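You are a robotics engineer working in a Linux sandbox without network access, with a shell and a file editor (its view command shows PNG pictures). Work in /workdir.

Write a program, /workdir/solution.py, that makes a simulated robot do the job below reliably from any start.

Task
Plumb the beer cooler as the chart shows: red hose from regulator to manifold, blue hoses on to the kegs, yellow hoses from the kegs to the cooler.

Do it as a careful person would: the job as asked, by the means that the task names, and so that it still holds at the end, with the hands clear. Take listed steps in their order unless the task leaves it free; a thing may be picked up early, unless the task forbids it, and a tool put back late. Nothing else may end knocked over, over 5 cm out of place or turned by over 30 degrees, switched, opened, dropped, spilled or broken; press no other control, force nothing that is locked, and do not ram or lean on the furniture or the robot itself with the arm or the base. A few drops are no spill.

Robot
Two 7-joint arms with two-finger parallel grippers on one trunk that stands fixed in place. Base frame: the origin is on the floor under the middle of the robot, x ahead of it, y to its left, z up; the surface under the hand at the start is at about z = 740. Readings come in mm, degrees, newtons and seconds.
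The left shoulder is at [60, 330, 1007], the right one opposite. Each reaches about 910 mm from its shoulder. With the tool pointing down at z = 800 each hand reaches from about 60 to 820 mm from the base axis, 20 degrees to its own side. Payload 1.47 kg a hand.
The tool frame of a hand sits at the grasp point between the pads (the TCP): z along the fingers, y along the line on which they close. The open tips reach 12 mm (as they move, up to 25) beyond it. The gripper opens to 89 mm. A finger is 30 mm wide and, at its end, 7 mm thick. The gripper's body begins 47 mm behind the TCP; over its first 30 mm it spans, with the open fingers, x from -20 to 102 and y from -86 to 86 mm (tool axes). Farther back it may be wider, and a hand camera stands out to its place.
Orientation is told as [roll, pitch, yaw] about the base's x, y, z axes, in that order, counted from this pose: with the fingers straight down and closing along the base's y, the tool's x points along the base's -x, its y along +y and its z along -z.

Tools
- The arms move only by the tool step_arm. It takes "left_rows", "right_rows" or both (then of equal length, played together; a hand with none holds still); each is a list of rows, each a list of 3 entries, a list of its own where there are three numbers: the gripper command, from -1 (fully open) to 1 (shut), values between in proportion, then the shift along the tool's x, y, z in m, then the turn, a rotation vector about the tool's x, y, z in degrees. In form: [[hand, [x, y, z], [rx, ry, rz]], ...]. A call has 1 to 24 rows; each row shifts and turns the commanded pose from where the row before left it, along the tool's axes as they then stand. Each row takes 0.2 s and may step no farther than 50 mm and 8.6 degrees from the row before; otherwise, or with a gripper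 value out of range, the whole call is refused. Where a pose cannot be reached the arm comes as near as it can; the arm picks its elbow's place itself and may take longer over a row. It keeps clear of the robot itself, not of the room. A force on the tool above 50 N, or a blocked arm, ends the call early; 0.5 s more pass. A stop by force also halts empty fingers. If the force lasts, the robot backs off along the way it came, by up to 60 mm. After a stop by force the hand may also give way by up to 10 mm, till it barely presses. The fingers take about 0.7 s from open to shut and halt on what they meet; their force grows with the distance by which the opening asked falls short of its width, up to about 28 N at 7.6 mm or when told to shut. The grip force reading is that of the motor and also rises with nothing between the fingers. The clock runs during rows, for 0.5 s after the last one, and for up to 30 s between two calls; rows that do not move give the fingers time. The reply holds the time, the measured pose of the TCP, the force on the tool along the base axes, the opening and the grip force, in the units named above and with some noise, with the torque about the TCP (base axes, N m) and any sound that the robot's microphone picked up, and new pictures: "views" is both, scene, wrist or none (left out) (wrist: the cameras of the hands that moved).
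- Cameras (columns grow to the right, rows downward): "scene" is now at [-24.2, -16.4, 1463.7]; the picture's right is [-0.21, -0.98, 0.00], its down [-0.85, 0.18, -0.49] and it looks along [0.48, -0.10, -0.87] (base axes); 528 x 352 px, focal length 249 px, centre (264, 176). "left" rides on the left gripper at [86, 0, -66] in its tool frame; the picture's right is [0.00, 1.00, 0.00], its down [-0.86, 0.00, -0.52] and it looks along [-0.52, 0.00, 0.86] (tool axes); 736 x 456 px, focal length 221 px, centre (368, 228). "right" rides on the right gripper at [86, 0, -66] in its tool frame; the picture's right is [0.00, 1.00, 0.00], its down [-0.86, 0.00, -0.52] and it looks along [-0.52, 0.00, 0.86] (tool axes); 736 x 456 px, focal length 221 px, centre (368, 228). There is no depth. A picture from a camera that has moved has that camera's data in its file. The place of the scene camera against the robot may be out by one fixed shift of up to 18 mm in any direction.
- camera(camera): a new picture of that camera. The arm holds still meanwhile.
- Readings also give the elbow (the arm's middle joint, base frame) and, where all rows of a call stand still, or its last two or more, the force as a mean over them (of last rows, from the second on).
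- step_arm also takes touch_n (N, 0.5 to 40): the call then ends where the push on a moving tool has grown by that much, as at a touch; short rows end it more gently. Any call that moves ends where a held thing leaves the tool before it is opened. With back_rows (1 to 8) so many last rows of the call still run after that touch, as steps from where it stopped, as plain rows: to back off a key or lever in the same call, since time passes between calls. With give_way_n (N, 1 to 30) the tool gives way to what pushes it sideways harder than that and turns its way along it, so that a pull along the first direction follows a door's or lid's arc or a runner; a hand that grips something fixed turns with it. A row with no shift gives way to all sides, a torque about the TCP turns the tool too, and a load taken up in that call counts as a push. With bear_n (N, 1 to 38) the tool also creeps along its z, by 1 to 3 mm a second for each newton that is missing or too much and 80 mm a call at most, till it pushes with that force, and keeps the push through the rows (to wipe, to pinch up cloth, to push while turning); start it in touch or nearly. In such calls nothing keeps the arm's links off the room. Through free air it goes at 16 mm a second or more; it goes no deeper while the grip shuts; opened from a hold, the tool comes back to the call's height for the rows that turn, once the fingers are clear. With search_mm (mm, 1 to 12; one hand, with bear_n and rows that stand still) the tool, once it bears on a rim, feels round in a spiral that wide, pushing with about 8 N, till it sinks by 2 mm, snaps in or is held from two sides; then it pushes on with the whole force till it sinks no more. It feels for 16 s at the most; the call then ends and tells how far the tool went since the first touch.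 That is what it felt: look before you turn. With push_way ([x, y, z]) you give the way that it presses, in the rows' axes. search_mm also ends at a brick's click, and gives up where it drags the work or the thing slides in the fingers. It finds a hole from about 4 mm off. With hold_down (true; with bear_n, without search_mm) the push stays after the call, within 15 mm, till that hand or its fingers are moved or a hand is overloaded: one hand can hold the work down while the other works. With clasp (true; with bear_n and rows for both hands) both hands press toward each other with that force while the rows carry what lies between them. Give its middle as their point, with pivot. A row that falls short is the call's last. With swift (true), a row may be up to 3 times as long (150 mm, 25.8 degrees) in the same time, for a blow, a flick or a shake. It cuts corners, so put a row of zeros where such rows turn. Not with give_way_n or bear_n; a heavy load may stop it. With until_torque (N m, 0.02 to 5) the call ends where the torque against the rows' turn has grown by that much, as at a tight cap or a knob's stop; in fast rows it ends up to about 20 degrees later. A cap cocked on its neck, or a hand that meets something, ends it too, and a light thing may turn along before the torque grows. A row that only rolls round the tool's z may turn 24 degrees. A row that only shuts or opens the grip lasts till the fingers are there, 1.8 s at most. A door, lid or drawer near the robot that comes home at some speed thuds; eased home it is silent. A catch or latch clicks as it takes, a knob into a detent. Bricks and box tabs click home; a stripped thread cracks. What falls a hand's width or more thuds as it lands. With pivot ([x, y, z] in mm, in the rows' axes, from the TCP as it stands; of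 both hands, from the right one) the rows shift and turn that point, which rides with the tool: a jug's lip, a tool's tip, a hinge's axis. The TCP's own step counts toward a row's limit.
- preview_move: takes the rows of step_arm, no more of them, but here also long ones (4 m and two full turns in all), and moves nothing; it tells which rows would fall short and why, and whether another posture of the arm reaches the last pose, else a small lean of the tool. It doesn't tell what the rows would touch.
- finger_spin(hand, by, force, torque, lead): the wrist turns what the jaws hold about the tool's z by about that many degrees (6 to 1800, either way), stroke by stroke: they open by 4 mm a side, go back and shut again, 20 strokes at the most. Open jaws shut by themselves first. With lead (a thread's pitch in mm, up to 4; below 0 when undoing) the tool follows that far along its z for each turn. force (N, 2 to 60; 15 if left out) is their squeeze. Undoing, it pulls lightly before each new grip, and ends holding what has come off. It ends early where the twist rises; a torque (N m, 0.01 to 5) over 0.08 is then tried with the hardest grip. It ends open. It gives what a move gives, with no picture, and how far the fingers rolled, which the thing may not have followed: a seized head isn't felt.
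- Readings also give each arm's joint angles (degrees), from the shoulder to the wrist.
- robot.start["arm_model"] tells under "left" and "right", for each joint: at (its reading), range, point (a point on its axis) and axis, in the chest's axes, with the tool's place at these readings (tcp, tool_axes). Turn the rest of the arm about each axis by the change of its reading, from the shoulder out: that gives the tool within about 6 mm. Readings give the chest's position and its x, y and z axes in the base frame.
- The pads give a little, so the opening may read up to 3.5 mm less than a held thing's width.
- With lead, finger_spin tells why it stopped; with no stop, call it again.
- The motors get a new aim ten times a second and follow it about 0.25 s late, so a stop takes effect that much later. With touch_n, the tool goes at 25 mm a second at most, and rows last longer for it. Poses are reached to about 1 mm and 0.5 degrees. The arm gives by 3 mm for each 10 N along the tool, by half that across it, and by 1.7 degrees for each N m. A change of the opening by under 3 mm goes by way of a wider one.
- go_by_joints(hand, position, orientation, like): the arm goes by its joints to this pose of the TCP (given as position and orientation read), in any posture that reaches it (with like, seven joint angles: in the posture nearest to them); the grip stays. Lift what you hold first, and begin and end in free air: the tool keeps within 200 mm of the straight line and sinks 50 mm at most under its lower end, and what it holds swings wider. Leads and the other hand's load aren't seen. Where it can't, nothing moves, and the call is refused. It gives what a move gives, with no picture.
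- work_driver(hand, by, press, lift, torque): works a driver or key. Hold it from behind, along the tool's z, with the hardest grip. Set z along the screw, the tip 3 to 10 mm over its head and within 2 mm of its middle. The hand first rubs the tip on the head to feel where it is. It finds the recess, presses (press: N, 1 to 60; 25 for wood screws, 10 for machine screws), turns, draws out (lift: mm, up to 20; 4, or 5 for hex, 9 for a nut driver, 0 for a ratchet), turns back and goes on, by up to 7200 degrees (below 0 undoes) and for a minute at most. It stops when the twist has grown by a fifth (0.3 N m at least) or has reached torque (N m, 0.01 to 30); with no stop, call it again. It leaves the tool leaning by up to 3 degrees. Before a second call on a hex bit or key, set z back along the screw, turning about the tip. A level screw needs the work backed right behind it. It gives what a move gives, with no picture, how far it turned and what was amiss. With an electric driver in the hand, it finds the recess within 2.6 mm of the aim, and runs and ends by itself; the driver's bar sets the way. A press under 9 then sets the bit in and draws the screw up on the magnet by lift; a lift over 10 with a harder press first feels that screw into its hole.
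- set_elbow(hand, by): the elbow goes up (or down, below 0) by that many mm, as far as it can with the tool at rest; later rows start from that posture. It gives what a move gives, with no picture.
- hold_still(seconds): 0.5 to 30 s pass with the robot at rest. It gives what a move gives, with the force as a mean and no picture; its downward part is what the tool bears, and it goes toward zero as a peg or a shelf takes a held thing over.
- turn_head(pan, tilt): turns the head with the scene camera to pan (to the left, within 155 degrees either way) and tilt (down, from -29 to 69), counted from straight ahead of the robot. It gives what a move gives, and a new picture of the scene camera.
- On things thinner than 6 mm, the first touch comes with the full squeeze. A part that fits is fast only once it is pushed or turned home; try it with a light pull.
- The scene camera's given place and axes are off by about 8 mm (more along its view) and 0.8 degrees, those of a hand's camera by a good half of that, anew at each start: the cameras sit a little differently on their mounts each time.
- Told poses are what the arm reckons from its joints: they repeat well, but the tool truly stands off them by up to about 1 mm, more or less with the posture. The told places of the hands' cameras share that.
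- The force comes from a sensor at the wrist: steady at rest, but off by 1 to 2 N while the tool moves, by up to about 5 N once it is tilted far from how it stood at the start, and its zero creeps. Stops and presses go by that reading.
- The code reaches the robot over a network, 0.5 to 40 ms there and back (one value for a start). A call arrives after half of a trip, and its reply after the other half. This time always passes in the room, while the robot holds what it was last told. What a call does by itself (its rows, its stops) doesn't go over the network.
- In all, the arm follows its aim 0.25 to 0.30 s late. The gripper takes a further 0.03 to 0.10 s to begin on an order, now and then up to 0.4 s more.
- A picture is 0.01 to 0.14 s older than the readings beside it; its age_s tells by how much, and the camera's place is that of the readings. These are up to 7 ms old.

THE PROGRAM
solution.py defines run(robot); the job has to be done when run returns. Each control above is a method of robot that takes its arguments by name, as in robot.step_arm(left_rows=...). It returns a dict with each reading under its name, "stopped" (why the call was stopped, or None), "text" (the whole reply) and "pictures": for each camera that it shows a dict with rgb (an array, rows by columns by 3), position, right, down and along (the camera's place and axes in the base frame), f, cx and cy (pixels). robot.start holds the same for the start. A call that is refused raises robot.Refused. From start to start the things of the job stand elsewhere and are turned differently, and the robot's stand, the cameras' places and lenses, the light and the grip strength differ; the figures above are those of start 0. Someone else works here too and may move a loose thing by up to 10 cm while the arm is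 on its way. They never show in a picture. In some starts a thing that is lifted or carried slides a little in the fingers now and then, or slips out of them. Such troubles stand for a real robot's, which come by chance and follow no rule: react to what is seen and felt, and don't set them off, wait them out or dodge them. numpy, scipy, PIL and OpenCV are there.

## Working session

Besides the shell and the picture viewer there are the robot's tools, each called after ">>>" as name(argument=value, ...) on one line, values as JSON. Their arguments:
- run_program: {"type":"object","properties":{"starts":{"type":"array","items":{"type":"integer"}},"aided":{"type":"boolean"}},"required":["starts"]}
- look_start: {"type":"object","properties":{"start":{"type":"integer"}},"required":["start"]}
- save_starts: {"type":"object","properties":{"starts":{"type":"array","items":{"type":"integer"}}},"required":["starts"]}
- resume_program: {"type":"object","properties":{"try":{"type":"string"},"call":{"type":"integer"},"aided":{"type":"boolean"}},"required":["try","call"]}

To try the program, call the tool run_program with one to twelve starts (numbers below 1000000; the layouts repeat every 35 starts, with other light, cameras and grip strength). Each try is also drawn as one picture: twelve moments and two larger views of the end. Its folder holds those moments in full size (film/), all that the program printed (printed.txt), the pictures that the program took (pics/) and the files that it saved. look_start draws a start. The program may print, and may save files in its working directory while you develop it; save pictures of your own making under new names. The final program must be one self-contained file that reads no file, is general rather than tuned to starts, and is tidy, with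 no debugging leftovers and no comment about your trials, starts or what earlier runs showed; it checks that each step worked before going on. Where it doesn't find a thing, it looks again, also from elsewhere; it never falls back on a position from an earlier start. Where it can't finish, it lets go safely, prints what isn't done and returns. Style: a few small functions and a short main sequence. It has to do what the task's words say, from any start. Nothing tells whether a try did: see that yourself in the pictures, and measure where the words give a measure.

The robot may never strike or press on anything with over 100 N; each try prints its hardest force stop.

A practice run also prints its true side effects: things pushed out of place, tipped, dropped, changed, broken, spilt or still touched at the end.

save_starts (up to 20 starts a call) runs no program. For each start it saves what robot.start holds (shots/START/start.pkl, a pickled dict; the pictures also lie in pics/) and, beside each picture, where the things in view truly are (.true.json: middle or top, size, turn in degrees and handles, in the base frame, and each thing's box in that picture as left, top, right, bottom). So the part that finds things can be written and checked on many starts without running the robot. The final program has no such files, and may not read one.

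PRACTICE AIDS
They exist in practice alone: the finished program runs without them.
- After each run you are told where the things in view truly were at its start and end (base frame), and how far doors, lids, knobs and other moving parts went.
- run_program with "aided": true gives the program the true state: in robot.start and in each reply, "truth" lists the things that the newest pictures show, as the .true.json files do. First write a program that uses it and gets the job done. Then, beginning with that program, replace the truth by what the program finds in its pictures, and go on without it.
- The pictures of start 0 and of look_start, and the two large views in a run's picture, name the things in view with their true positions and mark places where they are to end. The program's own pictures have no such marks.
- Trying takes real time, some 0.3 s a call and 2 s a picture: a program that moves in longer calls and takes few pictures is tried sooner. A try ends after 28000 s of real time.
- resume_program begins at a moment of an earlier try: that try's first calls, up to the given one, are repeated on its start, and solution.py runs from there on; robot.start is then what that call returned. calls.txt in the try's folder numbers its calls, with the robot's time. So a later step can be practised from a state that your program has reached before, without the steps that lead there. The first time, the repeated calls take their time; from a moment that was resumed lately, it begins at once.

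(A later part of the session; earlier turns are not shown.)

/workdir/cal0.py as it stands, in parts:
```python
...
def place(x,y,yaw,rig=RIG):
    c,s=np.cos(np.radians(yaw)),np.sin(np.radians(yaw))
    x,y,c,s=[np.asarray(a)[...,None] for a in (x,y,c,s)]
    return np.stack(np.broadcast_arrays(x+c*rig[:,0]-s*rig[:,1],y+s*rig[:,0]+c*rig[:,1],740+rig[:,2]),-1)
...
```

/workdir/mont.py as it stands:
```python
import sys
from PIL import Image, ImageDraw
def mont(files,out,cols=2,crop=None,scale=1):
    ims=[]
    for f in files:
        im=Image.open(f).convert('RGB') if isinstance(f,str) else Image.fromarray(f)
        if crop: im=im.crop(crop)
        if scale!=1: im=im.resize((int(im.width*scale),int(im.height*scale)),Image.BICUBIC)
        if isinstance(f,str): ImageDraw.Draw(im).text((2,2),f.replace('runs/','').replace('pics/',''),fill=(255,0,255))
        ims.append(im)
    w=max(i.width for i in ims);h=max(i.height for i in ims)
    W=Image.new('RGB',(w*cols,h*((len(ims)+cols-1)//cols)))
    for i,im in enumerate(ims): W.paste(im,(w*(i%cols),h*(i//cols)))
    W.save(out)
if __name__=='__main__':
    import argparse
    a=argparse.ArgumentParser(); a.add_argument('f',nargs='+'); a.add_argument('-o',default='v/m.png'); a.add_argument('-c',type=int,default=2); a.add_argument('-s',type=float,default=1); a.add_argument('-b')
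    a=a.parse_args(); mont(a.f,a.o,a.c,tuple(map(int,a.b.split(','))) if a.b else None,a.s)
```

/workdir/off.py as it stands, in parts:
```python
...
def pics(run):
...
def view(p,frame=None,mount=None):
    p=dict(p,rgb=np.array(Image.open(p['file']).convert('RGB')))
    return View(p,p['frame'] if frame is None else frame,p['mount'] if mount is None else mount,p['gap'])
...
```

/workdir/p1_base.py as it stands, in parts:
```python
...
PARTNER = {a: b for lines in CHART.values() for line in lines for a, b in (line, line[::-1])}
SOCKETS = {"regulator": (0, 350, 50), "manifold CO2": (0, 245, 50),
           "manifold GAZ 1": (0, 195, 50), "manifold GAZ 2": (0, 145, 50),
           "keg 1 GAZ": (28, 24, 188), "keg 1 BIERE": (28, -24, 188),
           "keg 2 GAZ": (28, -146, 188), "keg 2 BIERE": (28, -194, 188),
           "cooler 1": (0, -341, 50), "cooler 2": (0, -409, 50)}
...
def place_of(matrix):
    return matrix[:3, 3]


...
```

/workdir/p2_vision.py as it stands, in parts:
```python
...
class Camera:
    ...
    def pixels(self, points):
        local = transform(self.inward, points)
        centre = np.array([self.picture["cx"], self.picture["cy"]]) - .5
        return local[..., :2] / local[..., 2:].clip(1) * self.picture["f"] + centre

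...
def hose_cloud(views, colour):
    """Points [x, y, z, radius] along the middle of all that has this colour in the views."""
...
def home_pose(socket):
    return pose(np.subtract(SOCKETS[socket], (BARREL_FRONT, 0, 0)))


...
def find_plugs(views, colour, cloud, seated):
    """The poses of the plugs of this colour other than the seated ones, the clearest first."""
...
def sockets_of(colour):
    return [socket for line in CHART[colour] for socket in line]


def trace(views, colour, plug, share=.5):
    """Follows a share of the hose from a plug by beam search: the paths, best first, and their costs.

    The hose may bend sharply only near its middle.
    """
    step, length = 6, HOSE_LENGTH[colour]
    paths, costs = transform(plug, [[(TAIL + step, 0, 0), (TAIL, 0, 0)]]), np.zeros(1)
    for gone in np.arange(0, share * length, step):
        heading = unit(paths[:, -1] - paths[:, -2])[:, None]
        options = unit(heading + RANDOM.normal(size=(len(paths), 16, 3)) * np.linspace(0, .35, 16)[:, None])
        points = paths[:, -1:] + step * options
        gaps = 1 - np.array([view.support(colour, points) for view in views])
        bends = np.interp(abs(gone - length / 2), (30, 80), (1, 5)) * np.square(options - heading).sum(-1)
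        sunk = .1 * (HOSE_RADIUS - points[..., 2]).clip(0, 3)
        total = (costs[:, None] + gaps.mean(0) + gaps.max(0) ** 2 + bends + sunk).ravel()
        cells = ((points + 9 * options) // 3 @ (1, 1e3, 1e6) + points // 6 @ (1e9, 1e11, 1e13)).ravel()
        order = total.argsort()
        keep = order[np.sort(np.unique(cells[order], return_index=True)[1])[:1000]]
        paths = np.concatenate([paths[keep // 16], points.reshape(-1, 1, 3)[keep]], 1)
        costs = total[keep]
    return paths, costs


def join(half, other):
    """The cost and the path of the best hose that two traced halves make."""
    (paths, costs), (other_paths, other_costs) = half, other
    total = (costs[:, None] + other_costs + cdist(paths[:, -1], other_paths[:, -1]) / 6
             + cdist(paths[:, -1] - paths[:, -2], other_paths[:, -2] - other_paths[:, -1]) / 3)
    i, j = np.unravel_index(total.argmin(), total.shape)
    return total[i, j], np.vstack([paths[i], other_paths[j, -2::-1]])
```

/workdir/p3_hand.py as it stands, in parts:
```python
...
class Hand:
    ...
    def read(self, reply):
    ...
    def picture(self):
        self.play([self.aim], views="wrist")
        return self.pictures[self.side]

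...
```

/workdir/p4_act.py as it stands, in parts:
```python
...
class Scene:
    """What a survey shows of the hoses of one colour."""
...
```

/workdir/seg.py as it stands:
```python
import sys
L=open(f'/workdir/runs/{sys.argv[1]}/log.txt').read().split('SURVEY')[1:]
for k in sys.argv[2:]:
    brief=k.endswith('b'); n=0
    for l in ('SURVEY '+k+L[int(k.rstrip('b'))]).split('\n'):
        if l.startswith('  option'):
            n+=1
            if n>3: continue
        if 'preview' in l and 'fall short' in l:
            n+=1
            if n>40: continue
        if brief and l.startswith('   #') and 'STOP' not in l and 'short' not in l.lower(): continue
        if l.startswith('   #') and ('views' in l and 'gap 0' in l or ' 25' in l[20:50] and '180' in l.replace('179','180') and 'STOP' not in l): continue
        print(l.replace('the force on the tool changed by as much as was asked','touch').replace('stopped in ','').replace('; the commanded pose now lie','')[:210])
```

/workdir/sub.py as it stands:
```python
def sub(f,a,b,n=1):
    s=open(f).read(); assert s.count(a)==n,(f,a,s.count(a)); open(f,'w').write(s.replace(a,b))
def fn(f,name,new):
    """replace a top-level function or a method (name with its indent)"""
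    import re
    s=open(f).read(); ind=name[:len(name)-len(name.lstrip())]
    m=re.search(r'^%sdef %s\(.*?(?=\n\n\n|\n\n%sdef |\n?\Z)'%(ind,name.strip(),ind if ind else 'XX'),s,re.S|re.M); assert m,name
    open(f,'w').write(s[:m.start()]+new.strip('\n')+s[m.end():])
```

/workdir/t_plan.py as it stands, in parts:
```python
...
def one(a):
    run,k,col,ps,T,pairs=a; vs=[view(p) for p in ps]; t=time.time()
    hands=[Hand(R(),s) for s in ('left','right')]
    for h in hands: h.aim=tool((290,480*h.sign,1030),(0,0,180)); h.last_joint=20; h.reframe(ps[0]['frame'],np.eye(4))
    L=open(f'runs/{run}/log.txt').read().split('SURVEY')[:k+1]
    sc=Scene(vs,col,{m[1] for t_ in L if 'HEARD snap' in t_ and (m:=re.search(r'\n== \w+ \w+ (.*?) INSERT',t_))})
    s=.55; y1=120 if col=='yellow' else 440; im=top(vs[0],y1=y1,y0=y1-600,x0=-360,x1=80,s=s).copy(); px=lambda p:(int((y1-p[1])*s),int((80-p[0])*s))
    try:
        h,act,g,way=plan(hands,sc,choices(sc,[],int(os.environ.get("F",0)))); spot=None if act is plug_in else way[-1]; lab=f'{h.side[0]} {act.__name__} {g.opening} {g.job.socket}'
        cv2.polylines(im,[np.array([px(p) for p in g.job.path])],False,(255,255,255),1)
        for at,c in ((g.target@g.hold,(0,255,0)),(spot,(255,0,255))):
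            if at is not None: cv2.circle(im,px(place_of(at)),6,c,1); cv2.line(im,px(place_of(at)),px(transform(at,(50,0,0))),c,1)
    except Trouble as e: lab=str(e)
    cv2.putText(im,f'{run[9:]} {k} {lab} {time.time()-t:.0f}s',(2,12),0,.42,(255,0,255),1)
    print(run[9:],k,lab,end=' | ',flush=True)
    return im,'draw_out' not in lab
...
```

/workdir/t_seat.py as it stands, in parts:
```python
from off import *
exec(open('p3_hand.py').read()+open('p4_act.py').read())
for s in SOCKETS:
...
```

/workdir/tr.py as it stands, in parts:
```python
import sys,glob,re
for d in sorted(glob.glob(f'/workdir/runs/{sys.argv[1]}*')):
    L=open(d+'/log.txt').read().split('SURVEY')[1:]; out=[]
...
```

```bash
cd /workdir && cat off.py story.py | head -90; python3 seg.py 020_start49 14 | cut -c1-220 | head -12
```

```text
import sys,time,pickle,json,glob,os
from PIL import Image
from mont import mont
exec(open('/workdir/p1_base.py').read()+open('/workdir/p2_vision.py').read())
np.set_printoptions(precision=2,suppress=True,linewidth=170)
def pics(run):
    out=pickle.load(open(f'runs/{run}/views.pkl','rb'))
    files=sorted(glob.glob(f'runs/{run}/pics/*.json')); files=[f for f in files if 'true' not in f]
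    pos={f:json.load(open(f))['position'] for f in files}; files.sort(key=lambda f:int(os.path.basename(f).split('_')[0]))
    res={}; i=3
    for p in out:
        for j in range(i,len(files)):
            if norm(np.array(pos[files[j]])-p['position'])<.11: res[p['n']]=dict(p,file=files[j][:-4]+'png'); i=j+1; break
    return res
def view(p,frame=None,mount=None):
    p=dict(p,rgb=np.array(Image.open(p['file']).convert('RGB')))
    return View(p,p['frame'] if frame is None else frame,p['mount'] if mount is None else mount,p['gap'])
if __name__=='__main__':
    P=pics(sys.argv[1]); mont([P[int(n)]['file'] for n in sys.argv[2:]],'v/m.png')
import re
def surveys(runs):
    for run in runs:
        P=pics(run); last=None
        for k,t in enumerate(open(f'runs/{run}/log.txt').read().split('SURVEY')[1:]):
            col=t.split()[0]; ps=[P[int(n)] for n in re.findall(r'V(\d+)',t.split('\n')[0])]
            T=[];pairs=set()
            for p in ps:
                cur=[]
                for x in p['truth'] or []:
                    if x['name']==col+' hose plug':
                        c=transform(p['frame'],x['centre']); i=next((i for i,q in enumerate(T) if norm(q-c)<6),None)
                        if i is None: T.append(c); i=len(T)-1
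                        cur.append(i)
                if len(cur)==len(sockets_of(col)): pairs={frozenset(cur[i:i+2]) for i in range(0,len(cur),2)}
            key=np.array(T).sum(0); rep=rep+1 if last is not None and norm(key-last)<6 else 0; last=key
            if rep<2 and len(T)<=len(sockets_of(col)): yield run,k,col,ps,np.array(T).reshape(-1,3),pairs
STAT=[]
from off import *
import re
def top(v,x0=-400,x1=100,y0=-560,y1=520,s=.5,z=5):
    g=np.mgrid[x1:x0:-1/s,y1:y0:-1/s]; pts=np.stack([g[0],g[1],0*g[0]+z],-1)
    return cv2.remap(v.picture['rgb'],v.pixels(pts).astype(np.float32),None,cv2.INTER_LINEAR)
if __name__=='__main__':
    run=sys.argv[1]; P=pics(run); L=open(f'runs/{run}/log.txt').read().split('SURVEY')[1:]
    sel=[int(a) for a in sys.argv[2:]] or range(len(L)); ims=[]; s=.55 if len(sel)>9 else .75 if len(sel)>4 else 1.1
    for k in sel:
        t=L[k]; ns=[int(n) for n in re.findall(r'V(\d+)',t.split('\n')[0])]
        if not sys.argv[2:] and k and '\n==' not in L[k-1] and '\n==' not in t and t.split()[0]==L[k-1].split()[0]: continue
        y1=80 if 'yellow' in t[:10] else 440
        im=top(view(P[ns[0]]),y1=y1,y0=y1-660,s=s).copy(); px=lambda x,y:(int((y1-y)*s),int((100-x)*s))
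        m=re.search(r'\n== (\w+) \w+ (.*?) (INSERT|DRAG|LIFT) <(\S+) (\S+)',t); lab=f'{k} #{ns[0]}'
        if m: cv2.circle(im,px(float(m[4]),float(m[5])),int(20*s),(0,255,0),1); lab+=f' {m[1][0]} {m[2]} {m[3]}'
        cv2.putText(im,lab,(2,12),0,.42,(255,0,255),1); m=re.search(r'TROUBLE \w+ (.*)',t)
        if m: cv2.putText(im,m[1][:40],(2,im.shape[0]-5),0,.42,(255,255,0),1)
        ims.append(im)
    mont(ims,'v/m.png',4 if s<.6 else 3 if s<1 else 2)
SURVEY 14 yellow [V355 V357 V359 V361]
 plug yellow <-229.5 -27.7 8.0|-0.0 0.0 114.4> mis 0.15 err [0.78, -3.05, 0.34]
 plug yellow <-300.9 -52.0 8.0|0.0 0.0 120.6> mis 0.14 err [0.23, -2.54, 0.34]
 plug yellow <-196.7 -158.0 8.0|-0.0 0.0 70.0> mis 0.28 err [1.2, -1.3, -0.66]
 costs {(0, 1):48 (0, 2):41 (0, 3):60 (1, 2):23 (1, 3):45 (2, 3):45} [[0 3] [1 2]]
!! TROUBLE yellow the hoses cannot be told apart
   #362 t976 R 14 <-260.5 -530.4 291.0|0.2 0.1 -180.0> F [0.0, -0.1, -0.1] gap 0.0 J [-128, 137, 21]
   #363 t977 R go_by_joints <-260.8 -529.6 290.1|0.2 0.1 -180.0> F [0.3, 0.0, 0.0] gap 0.0 J [-126, 137, 23]
 holds cooler 1 <-0.1 -0.1 -0.0|0.0 -0.4 0.6> [0.1]
```

```bash
cd /workdir && cat > t_mate.py <<'E'
from story import *
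sel=[]
for d in sorted(glob.glob(f'runs/{sys.argv[1]}*')):
    run=os.path.basename(d); L=open(d+'/log.txt').read().split('SURVEY')[1:]; done=set()
    for k,t in enumerate(L):
        m=re.search(r'\n== (\w+) \w+ (.*?) INSERT <(\S+) (\S+) \S+\|\S+ \S+ (\S+)>',t)
        if m and 'HEARD snap' in t:
            if PARTNER[m[2]] not in done and 'red' not in t[:6]:
                sel.append(f'{run.replace("start","")}:{k+1}'); print(run,k,m[1],m[2],m[3],m[4],m[5])
            done.add(m[2])
os.system('python3 story3.py '+' '.join(sel))
E
python3 t_mate.py 020
```

```text
020_start36 4 right keg 2 GAZ -177.3 40.3 -85.1
020_start36 9 left keg 1 GAZ -252.4 -50.8 -114.9
020_start36 15 right keg 1 BIERE -234.0 -38.7 145.7
020_start36 17 right keg 2 BIERE -242.0 -121.7 94.5
020_start41 3 right keg 2 GAZ -168.9 -27.1 -112.5
020_start41 5 left keg 1 GAZ -209.4 139.9 -85.7
020_start41 9 right keg 1 BIERE -280.1 -146.9 118.9
020_start41 13 right keg 1 BIERE 14.0 -24.0 0.0
020_start41 24 right keg 2 BIERE -245.7 -328.2 -118.5
020_start41 32 right keg 2 BIERE 14.0 -194.0 0.0
020_start45 3 right keg 2 GAZ -159.9 76.7 -120.4
020_start45 5 left keg 1 GAZ -294.4 92.7 -71.0
020_start45 9 right keg 1 BIERE -226.1 10.5 130.1
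020_start45 13 right keg 2 BIERE -240.6 -99.2 92.4
020_start49 3 right keg 2 GAZ -118.2 18.2 -87.0
020_start49 6 left keg 1 GAZ -249.0 9.5 -64.2
020_start49 13 right cooler 1 -256.0 -82.3 117.0
020_start49 18 right keg 2 BIERE -301.1 -52.1 120.5
020_start56 5 right keg 2 GAZ -158.3 35.4 -69.2
020_start56 9 left keg 1 GAZ -243.4 8.5 -91.7
020_start56 12 left keg 1 BIERE -96.0 -157.9 73.9
020_start56 15 right keg 2 BIERE -279.7 -120.8 100.8
020_start69 3 left manifold GAZ 2 -42.9 -71.9 -111.2
020_start69 7 right keg 1 GAZ -246.0 73.3 -93.3
020_start69 14 right keg 1 BIERE -268.5 -142.9 122.2
020_start69 18 right keg 2 BIERE -174.0 -59.4 84.2
```

View /workdir/v/m.png

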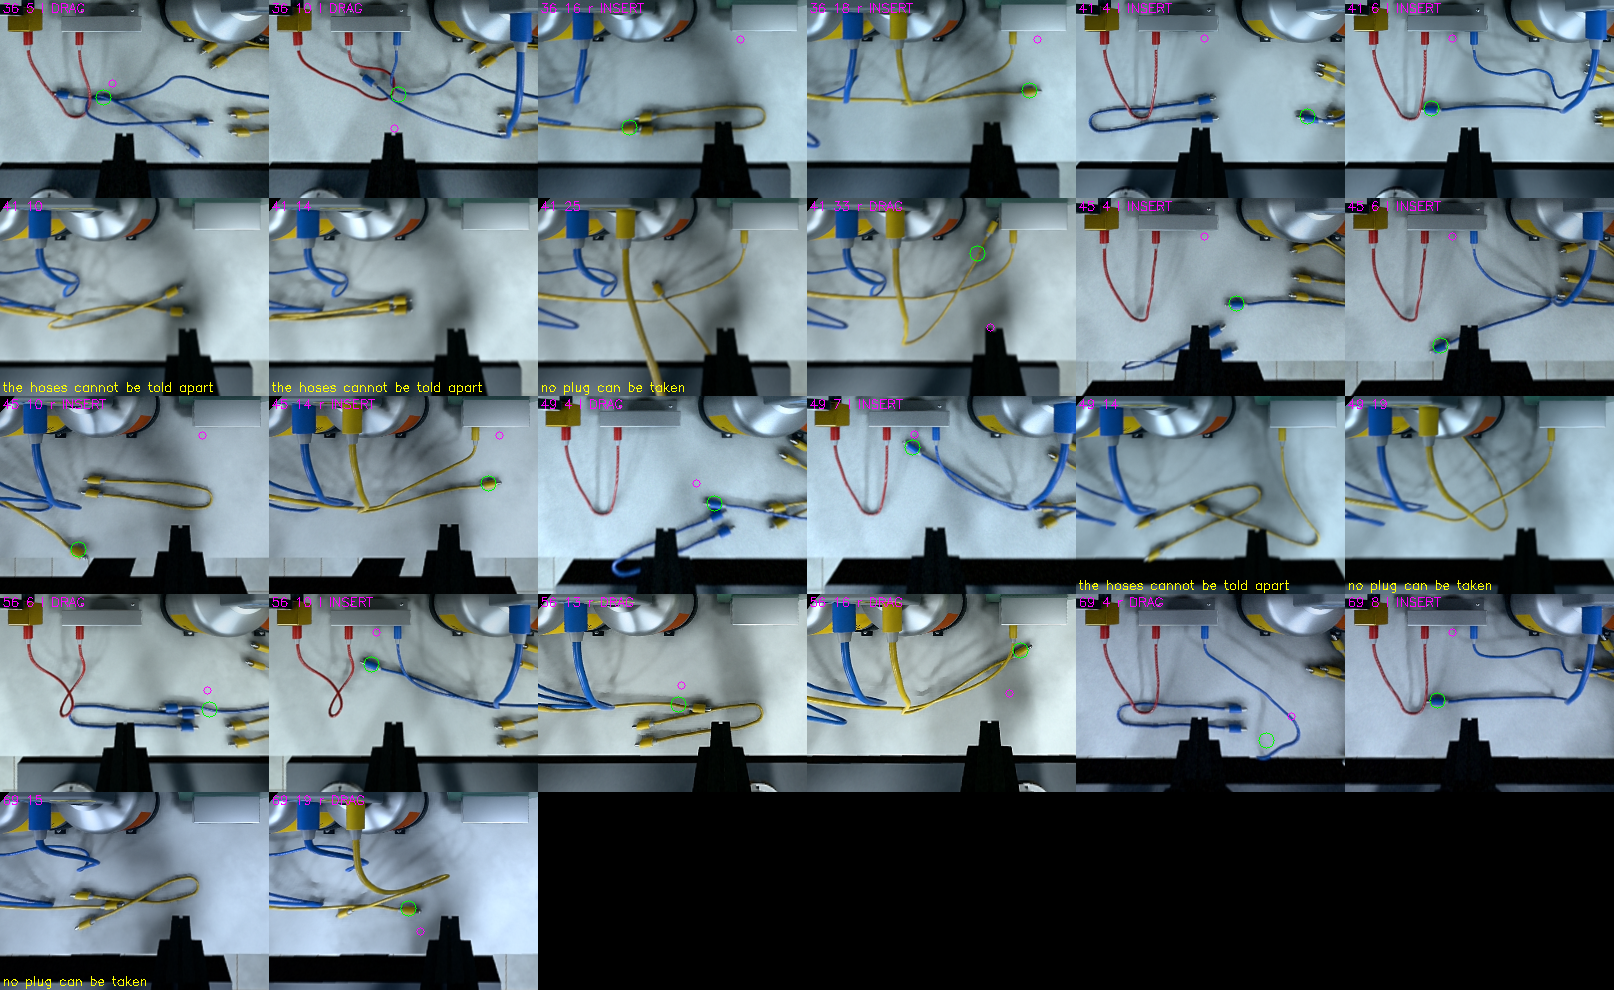

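```bash
cd /workdir && cat t_pair.py; cat > t_tr.py <<'E'
# t_tr.py RUN k : the four views with the traced halves
from off import *
exec(open('p3_hand.py').read()+open('p4_act.py').read())
note=lambda *a:None
run,k=sys.argv[1].replace('_','_start'),int(sys.argv[2]); P=pics(run); L=open(f'runs/{run}/log.txt').read().split('SURVEY'); t=L[k+1]; col=t.split()[0]
vs=[view(P[int(n)]) for n in re.findall(r'V(\d+)',t.split('\n')[0])]
sc=Scene(vs,col,{m[1] for t_ in L[:k+1] if 'HEARD snap' in t_ and (m:=re.search(r'\n== \w+ \w+ (.*?) INSERT',t_))})
plugs=[*map(home_pose,sc.seated),*sc.loose]; H=[trace(vs,col,p) for p in plugs]; print([h[1][0].round(1) for h in H])
print({(i,j):round(join(H[i],H[j])[0]) for i,j in itertools.combinations(range(len(H)),2)})
ims=[]
for v in vs:
    im=v.picture['rgb'].copy()
    for i,(h,c) in enumerate(zip(H,[(255,0,0),(0,255,0),(255,0,255),(0,255,255)])):
        px=v.pixels(h[0][0]).round().astype(int)
        for p in px: cv2.circle(im,tuple(map(int,p)),1,c,-1)
        cv2.putText(im,str(i),tuple(map(int,px[0])),0,.5,c,1)
    ims.append(im)
mont(ims,'v/m.png',2)
E
python3 t_tr.py 020_49 14
```

```text
from off import *
from multiprocessing import Pool
cv2.setNumThreads(1)
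def pairings(items):
    if not items: yield []
    for other in items[1:]:
        for rest in pairings([i for i in items[1:] if i!=other]): yield [(items[0],other)]+rest
def ends(run,k,col,vs,T):
    f=f'/tmp/pl_{run}_{k}.pkl'
    if not os.path.exists(f): pickle.dump(find_plugs(vs,col,hose_cloud(vs,col)),open(f,'wb'))
    cand=pickle.load(open(f,'rb')); out=[]
    for q in T:
        h=[home_pose(s) for s in sockets_of(col) if norm(place_of(home_pose(s))-q)<7]+[p for p in cand if norm(place_of(p)-q)<9]
        out.append(h[0] if h else None)
    return out
def one(a):
    run,k,col,ps,T,pairs=a
    if not pairs: return
    vs=[view(p) for p in ps]; E=ends(run,k,col,vs,T)
    if any(e is None for e in E): return
    t=time.time(); H=[trace(vs,col,e) for e in E]; J={p:join(H[p[0]],H[p[1]]) for p in itertools.combinations(range(len(E)),2)}
    C=[(sum(J[p][0] for p in P),{frozenset(p) for p in P}==pairs) for P in pairings(list(range(len(E))))]
    true=[c for c,ok in C if ok][0]; margin=min([c for c,ok in C if not ok]+[true+99])-true
    im=vs[0].picture['rgb'].copy()
    for p,c in zip(pairs,[(255,0,255),(0,255,0)]): cv2.polylines(im,[vs[0].pixels(J[tuple(sorted(p))][1]).round().astype(np.int32)],False,c,1)
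    cv2.putText(im,f'{run} {k} {true:.1f} {margin:.1f}',(150,20),0,.6,(255,0,255),2)
    return run,k,col,[round(J[tuple(sorted(p))][0],1) for p in pairs],round(margin,1),time.time()-t,im[:380,100:640]
if __name__=='__main__':
    R=[r for r in Pool(2).map(one,list(surveys([os.path.basename(d) for a in sys.argv[1:] for d in sorted(glob.glob('runs/'+a+'*'))]))) if r]
    print(len(R),'cpu',np.mean([r[5] for r in R]),'margins',np.sort([r[4] for r in R])[:25]); print('costs',np.quantile(sum([r[3] for r in R],[]),[.1,.5,.9,.97,1]))
    W=sorted(R,key=lambda r:r[4])[:9]
    for r in W: print(*r[:3],np.array(r[3]),r[4])
    mont([r[6] for r in W],'v/m.png',3)
[np.float64(5.3), np.float64(10.6), np.float64(10.3), np.float64(14.3)]
{(0, 1): 49, (0, 2): 41, (0, 3): 67, (1, 2): 23, (1, 3): 44, (2, 3): 45}
```

View /workdir/v/m.png

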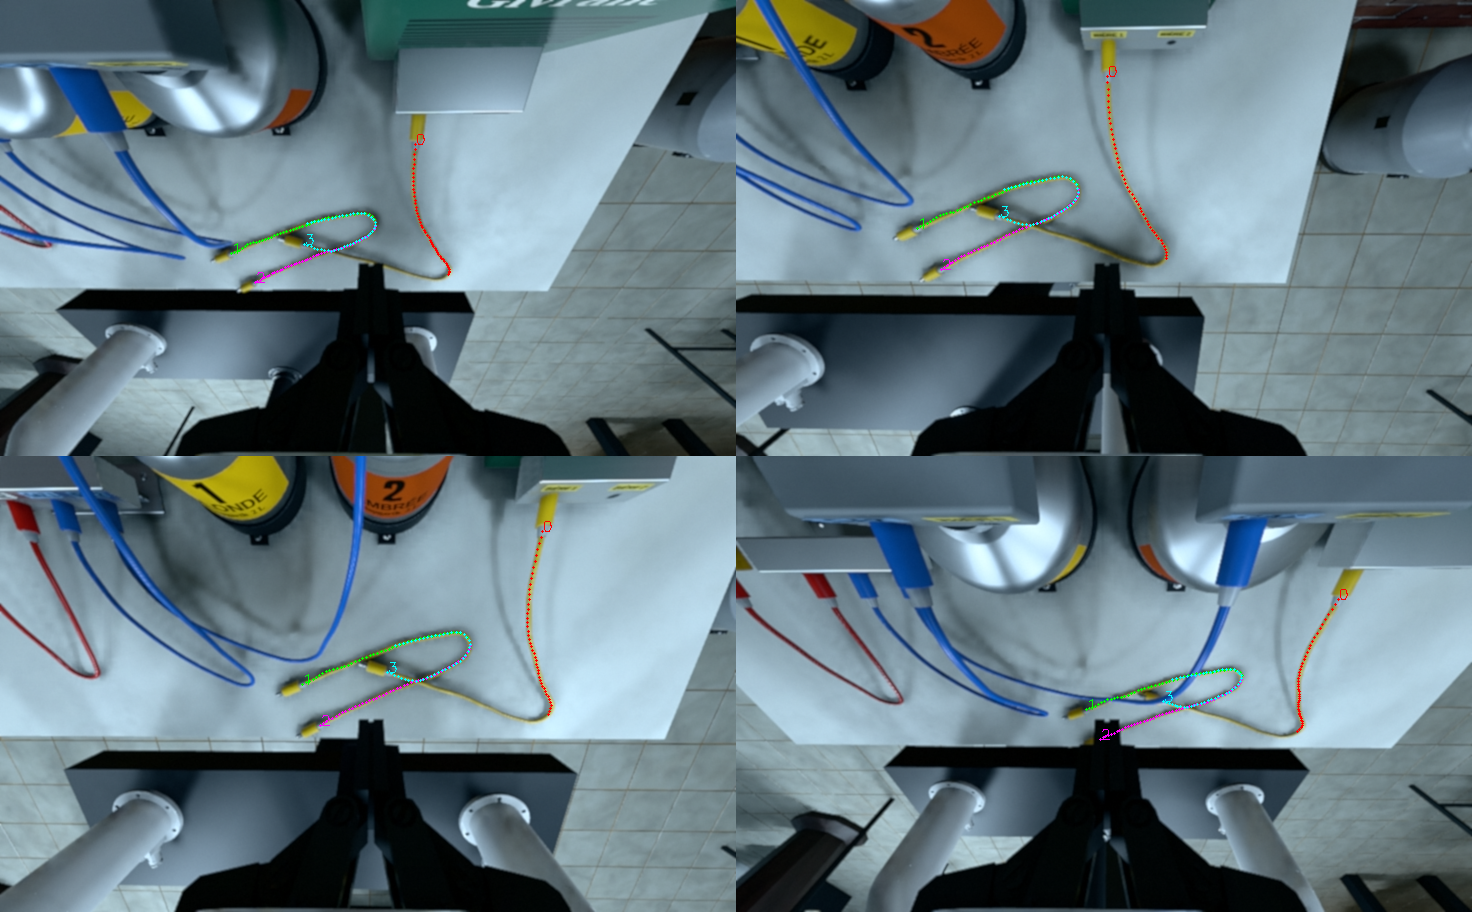

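```bash
cd /workdir && python3 - <<'E'
from sub import *
sub('t_pair.py',"find_plugs(vs,col,hose_cloud(vs,col))","find_plugs(vs,col,hose_cloud(vs,col),[home_pose(s) for s in sockets_of(col) if norm(T-place_of(home_pose(s)),axis=1).min()<7])")
sub('t_pair.py',"    if not pairs: return\n","    if len(pairs)<2 or sum(norm(T-place_of(home_pose(s)),axis=1).min()<7 for s in SOCKETS)==4: return\n")
E
export OMP_NUM_THREADS=1; time python3 t_pair.py 020 018
```

```text
Still running in the background as job /tmp/bash_jobs.1000/8b3f2d36dfb9 (pid 6998).
```

```bash
ls /tmp/pl_0{18,20}* | wc -l; ls -t /tmp/pl_* | head -3; cat /tmp/bash_jobs.1000/8b3f2d36dfb9/std*; top -bn1 | head -12
```

```text
213
/tmp/pl_018_start54_10.pkl
/tmp/pl_018_start54_9.pkl
/tmp/pl_018_start49_0.pkl
top - 23:18:55 up  9:15,  0 users,  load average: 2.04, 2.03, 1.61
Tasks: 85 total, 3 running, 82 sleep, 0 d-sleep, 0 stopped, 0 zombie
%Cpu(s):100.0 us,  0.0 sy,  0.0 ni,  0.0 id,  0.0 wa,  0.0 hi,  0.0 si,  0.0 st 
MiB Mem :   3984.7 total,   2795.0 free,    895.2 used,    535.7 buff/cache     
MiB Swap:      0.0 total,      0.0 free,      0.0 used.   3089.5 avail Mem 

  PID USER      PR  NI    VIRT    RES    SHR S  %CPU  %MEM     TIME+ COMMAND
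 7002 agent     20   0  603804 234192  24408 R  98.5   5.7  19:32.12 python3.13
 7003 agent     20   0  609764 242764  24408 R  98.5   5.9  19:30.14 python3.13
    1 root      10 -10   65920  13684   9916 S   0.0   0.3   2:04.99 process_a+
    2 root      20   0       0      0      0 S   0.0   0.0   0:00.01 kthreadd
    3 root      20   0       0      0      0 S   0.0   0.0   0:00.00 pool_work+
```

```bash
cd /workdir && python3 seg.py 020_start41 19 | cut -c1-200 | head -30; python3 story3.py 020_41:9,10,13-19,23-25,27,33,34
```

```text
SURVEY 19 yellow [V433 V435 V437 V439]
 plug yellow <-332.7 -266.3 8.0|0.0 -0.0 -133.7> mis 0.16 err [0.3, 1.03, 1.18]
 plug yellow <-311.6 -288.6 8.0|0.0 0.0 -137.2> mis 0.12 err [-1.68, 0.82, 0.18]
 costs {(0, 1):3 (0, 2):33 (0, 3):26 (1, 2):35 (1, 3):27 (2, 3):24} [[0 1] [2 3]]
  option <-306.4 -283.9 26.5|0.0 -0.0 42.8> 22 [4.22 20.00]
   #440 t1194 R 12 <-210.0 -480.4 289.0|-0.3 -0.2 179.8> F [-0.7, 0.1, 0.3] gap 0.0 J [-129, 136, 20]
   #441 t1195 R go_by_joints <-210.8 -479.4 290.0|-0.2 -0.2 179.9> F [-0.8, -0.2, 0.6] gap 0.0 J [-126, 137, 23]
   #442 preview left left hand would fall short: row 4, 5, 6, 7, 8, 9, 11, 12 (row 4: the arm would meet the other arm; short by 5.0 mm and 1.0 degrees; no clear posture reaches the last pose from her
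  option <-306.4 -283.9 26.5|0.0 0.0 -137.2> 22 [4.22 20.00]
   #443 preview left left hand would fall short: row 5, 6, 7, 8, 9, 11 (row 5: the arm would meet the other arm; short by 209.0 mm and 0.0 degrees; another posture of the arm reaches the last pose)
   #444 preview left left hand would fall short: row 4, 5, 6, 7, 8, 9, 11, 12 (row 4: the arm is stretched; short by 11.0 mm and 2.0 degrees; no clear posture reaches the last pose from here; it does 
   #445 preview left left hand would fall short: row 4, 5, 6, 7, 8, 9, 11, 12 (row 4: the arm would meet the other arm; short by 5.0 mm and 1.0 degrees; no clear posture reaches the last pose from her
   #446 preview left left hand would fall short: row 5, 6, 7, 8, 9, 11 (row 5: the arm would meet the other arm; short by 209.0 mm and 0.0 degrees; another posture of the arm reaches the last pose)
   #447 preview left left hand would fall short: row 4, 5, 6, 7, 8, 9, 11, 12 (row 4: the arm is stretched; short by 11.0 mm and 2.0 degrees; no clear posture reaches the last pose from here; it does 
   #448 preview left left hand would fall short: row 4, 5, 6, 7, 8, 9, 11, 12 (row 4: the arm would meet the other arm; short by 9.0 mm and 2.0 degrees; no clear posture reaches the last pose from her
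   #449 preview left left hand would fall short: row 4, 5, 6, 7, 8, 9, 11, 12 (row 4: the arm would meet the other arm; short by 9.0 mm and 2.0 degrees; no clear posture reaches the last pose from her
   #450 preview left left hand would fall short: row 4, 5, 6 (row 4: the arm would meet the other arm; short by 5.0 mm and 1.0 degrees; another posture of the arm reaches the last pose)
   #452 preview left every row is in reach
plan cpu 4.5
== left yellow keg 2 BIERE DRAG <-311.6 -288.6 8.0|0.0 0.0 -137.2> 16.00 <-7.0 0.0 18.5|0.0 0.0 0.0> 22 0 <-250.1 -324.7 56.5|0.0 0.0 -122.4>
   #453 t1203 L 23 <-316.8 -294.5 221.6|0.2 0.0 -137.0> F [0.1, 0.5, -0.5] gap 0.0 J [-81, 149, 112] SHORT
   #454 t1204 L 1 <-317.0 -294.5 221.9|0.2 0.0 -137.0> F [0.1, 0.1, -0.1] gap 28.1 J [-81, 149, 112]
   #455 t1207 L 6 touch_n <-316.8 -294.2 256.7|0.2 0.0 -137.0> F [0.3, 0.3, -0.4] gap 28.1 J [-82, 148, 112]
!! TROUBLE yellow the arm fell short
   #456 t1211 L 20 <-207.6 479.6 291.4|0.0 0.0 179.9> F [-0.1, 0.3, -0.5] gap 28.1 J [-106, 141, 37]
   #457 t1212 L go_by_joints <-210.3 479.5 290.0|-0.2 -0.1 179.9> F [0.1, 0.1, -0.2] gap 28.1 J [-125, 137, 23]
 holds keg 1 BIERE <-0.1 -0.4 -0.0|0.0 -0.8 2.0> [0.16]
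 holds cooler 1 <-0.4 0.6 0.0|0.0 -0.1 -1.7> [0.13]
```

View /workdir/v/m.png

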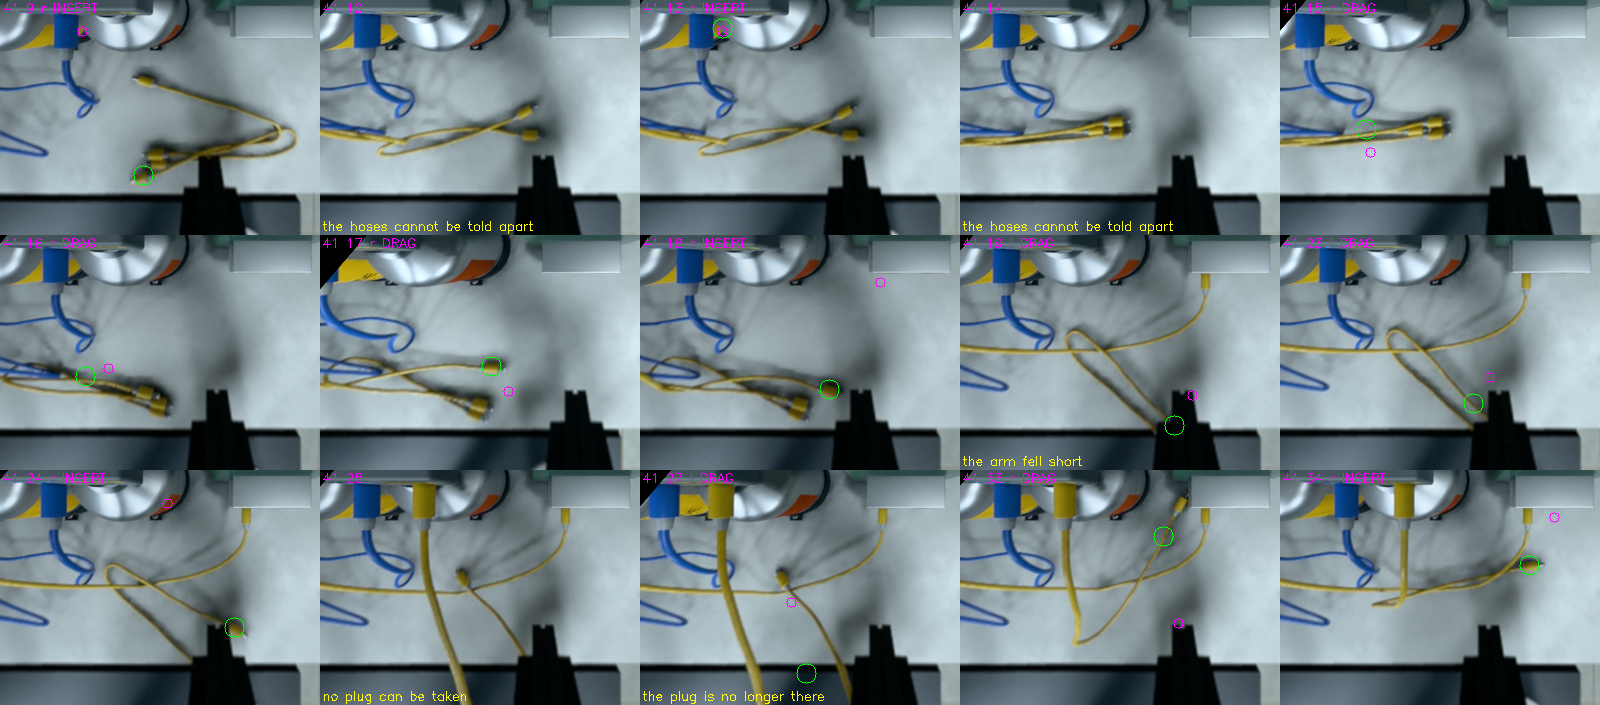

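```bash
cat /tmp/bash_jobs.1000/8b3f2d36dfb9/std*
```

```text
real	26m49.769s
user	50m27.599s
sys	0m2.775s
242 cpu 1.633950732956248 margins [-8.  -5.9 -5.1 -4.6 -3.3 -1.  -0.9 -0.8 -0.6 -0.1  0.1  0.3  0.4  0.4  1.   1.1  1.5  1.8  2.   2.2  2.2  3.1  3.9  4.   4.6]
costs [  9.23  13.3   27.84  37.31 140.  ]
018_start69 9 blue [ 11.6 140. ] -8.0
018_start41 10 blue [76.8 13.3] -5.9
020_start49 14 yellow [67.9 22.4] -5.1
018_start41 2 blue [69.4 13.8] -4.6
020_start41 14 yellow [26.  9.] -3.3
020_start56 10 blue [9.6 7.3] -1.0
020_start49 12 yellow [21.9 23.1] -0.9
020_start49 15 yellow [63.7 21.8] -0.8
020_start56 16 yellow [8.6 9.8] -0.6
```

View /workdir/v/m.png

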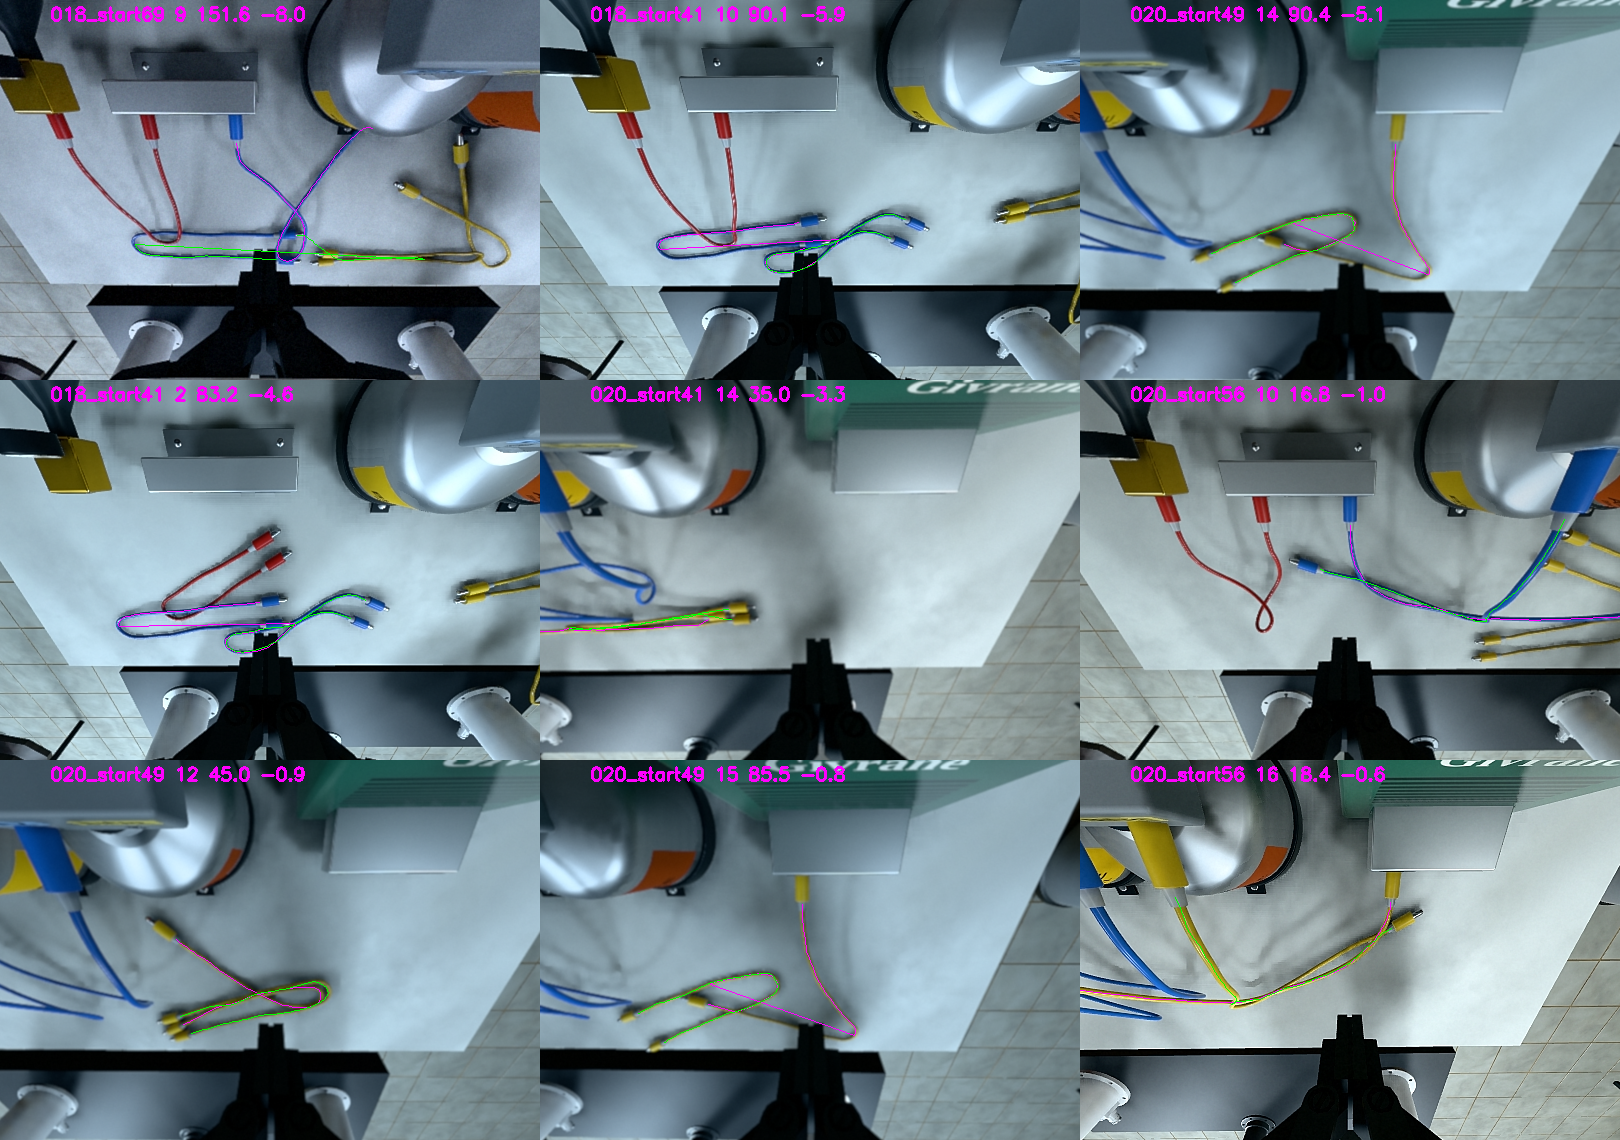

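```bash
cd /workdir && python3 - <<'E'
from sub import *
sub('p2_vision.py','''        cells = ((points + 9 * options) // 3 @ (1, 1e3, 1e6) + points // 6 @ (1e9, 1e11, 1e13)).ravel()
        order = total.argsort()
        keep = order[np.sort(np.unique(cells[order], return_index=True)[1])[:1000]]
''','''        keep = best_of_each_branch(points.reshape(-1, 3), options.reshape(-1, 3), total)
''')
sub('p2_vision.py','''def trace(views''','''def best_of_each_branch(points, headings, costs):
    """The indices of the ends worth following: cheap ones, no two alike, not too many in one place."""
    order = costs.argsort()
    cells = (points + 9 * headings) // 3 @ (1, 1e3, 1e6) + points // 6 @ (1e9, 1e11, 1e13)
    order = order[np.sort(np.unique(cells[order], return_index=True)[1])]
    places = points[order] // 30 @ (1, 1e3, 0)
    grouped = places.argsort(kind="stable")
    rivals = np.arange(len(order)) - np.searchsorted(places[grouped], places[grouped])
    return order[np.sort(grouped[np.argsort(costs[order[grouped]] + rivals / 20)[:1000]])]


def trace(views''')
E
export OMP_NUM_THREADS=1; time python3 t_pair.py 020 018
```

```text
242 cpu 1.4878401096202125 margins [-1.8 -1.5 -0.5 -0.3 -0.3 -0.2  0.4  0.6  1.   1.4  1.5  1.7  1.9  2.7  2.8  3.   3.8  4.9  5.8  5.9  6.   6.5  6.8  6.8  7.5]
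costs [ 9.2  13.4  27.27 34.56 88.  ]
020_start41 14 yellow [26.6  9.3] -1.8
020_start49 12 yellow [23.2 22.6] -1.5
020_start56 16 yellow [ 8.2 10.7] -0.5
020_start49 11 yellow [12.2 11.3] -0.3
020_start56 10 blue [9.4 6.6] -0.3
020_start49 7 blue [10.   7.6] -0.2
020_start45 14 yellow [10.8  9.1] 0.4
018_start54 0 yellow [14.7 13.4] 0.6
020_start41 16 yellow [33.2 37.1] 1.0
real	3m41.658s
user	7m5.148s
sys	0m1.730s
```

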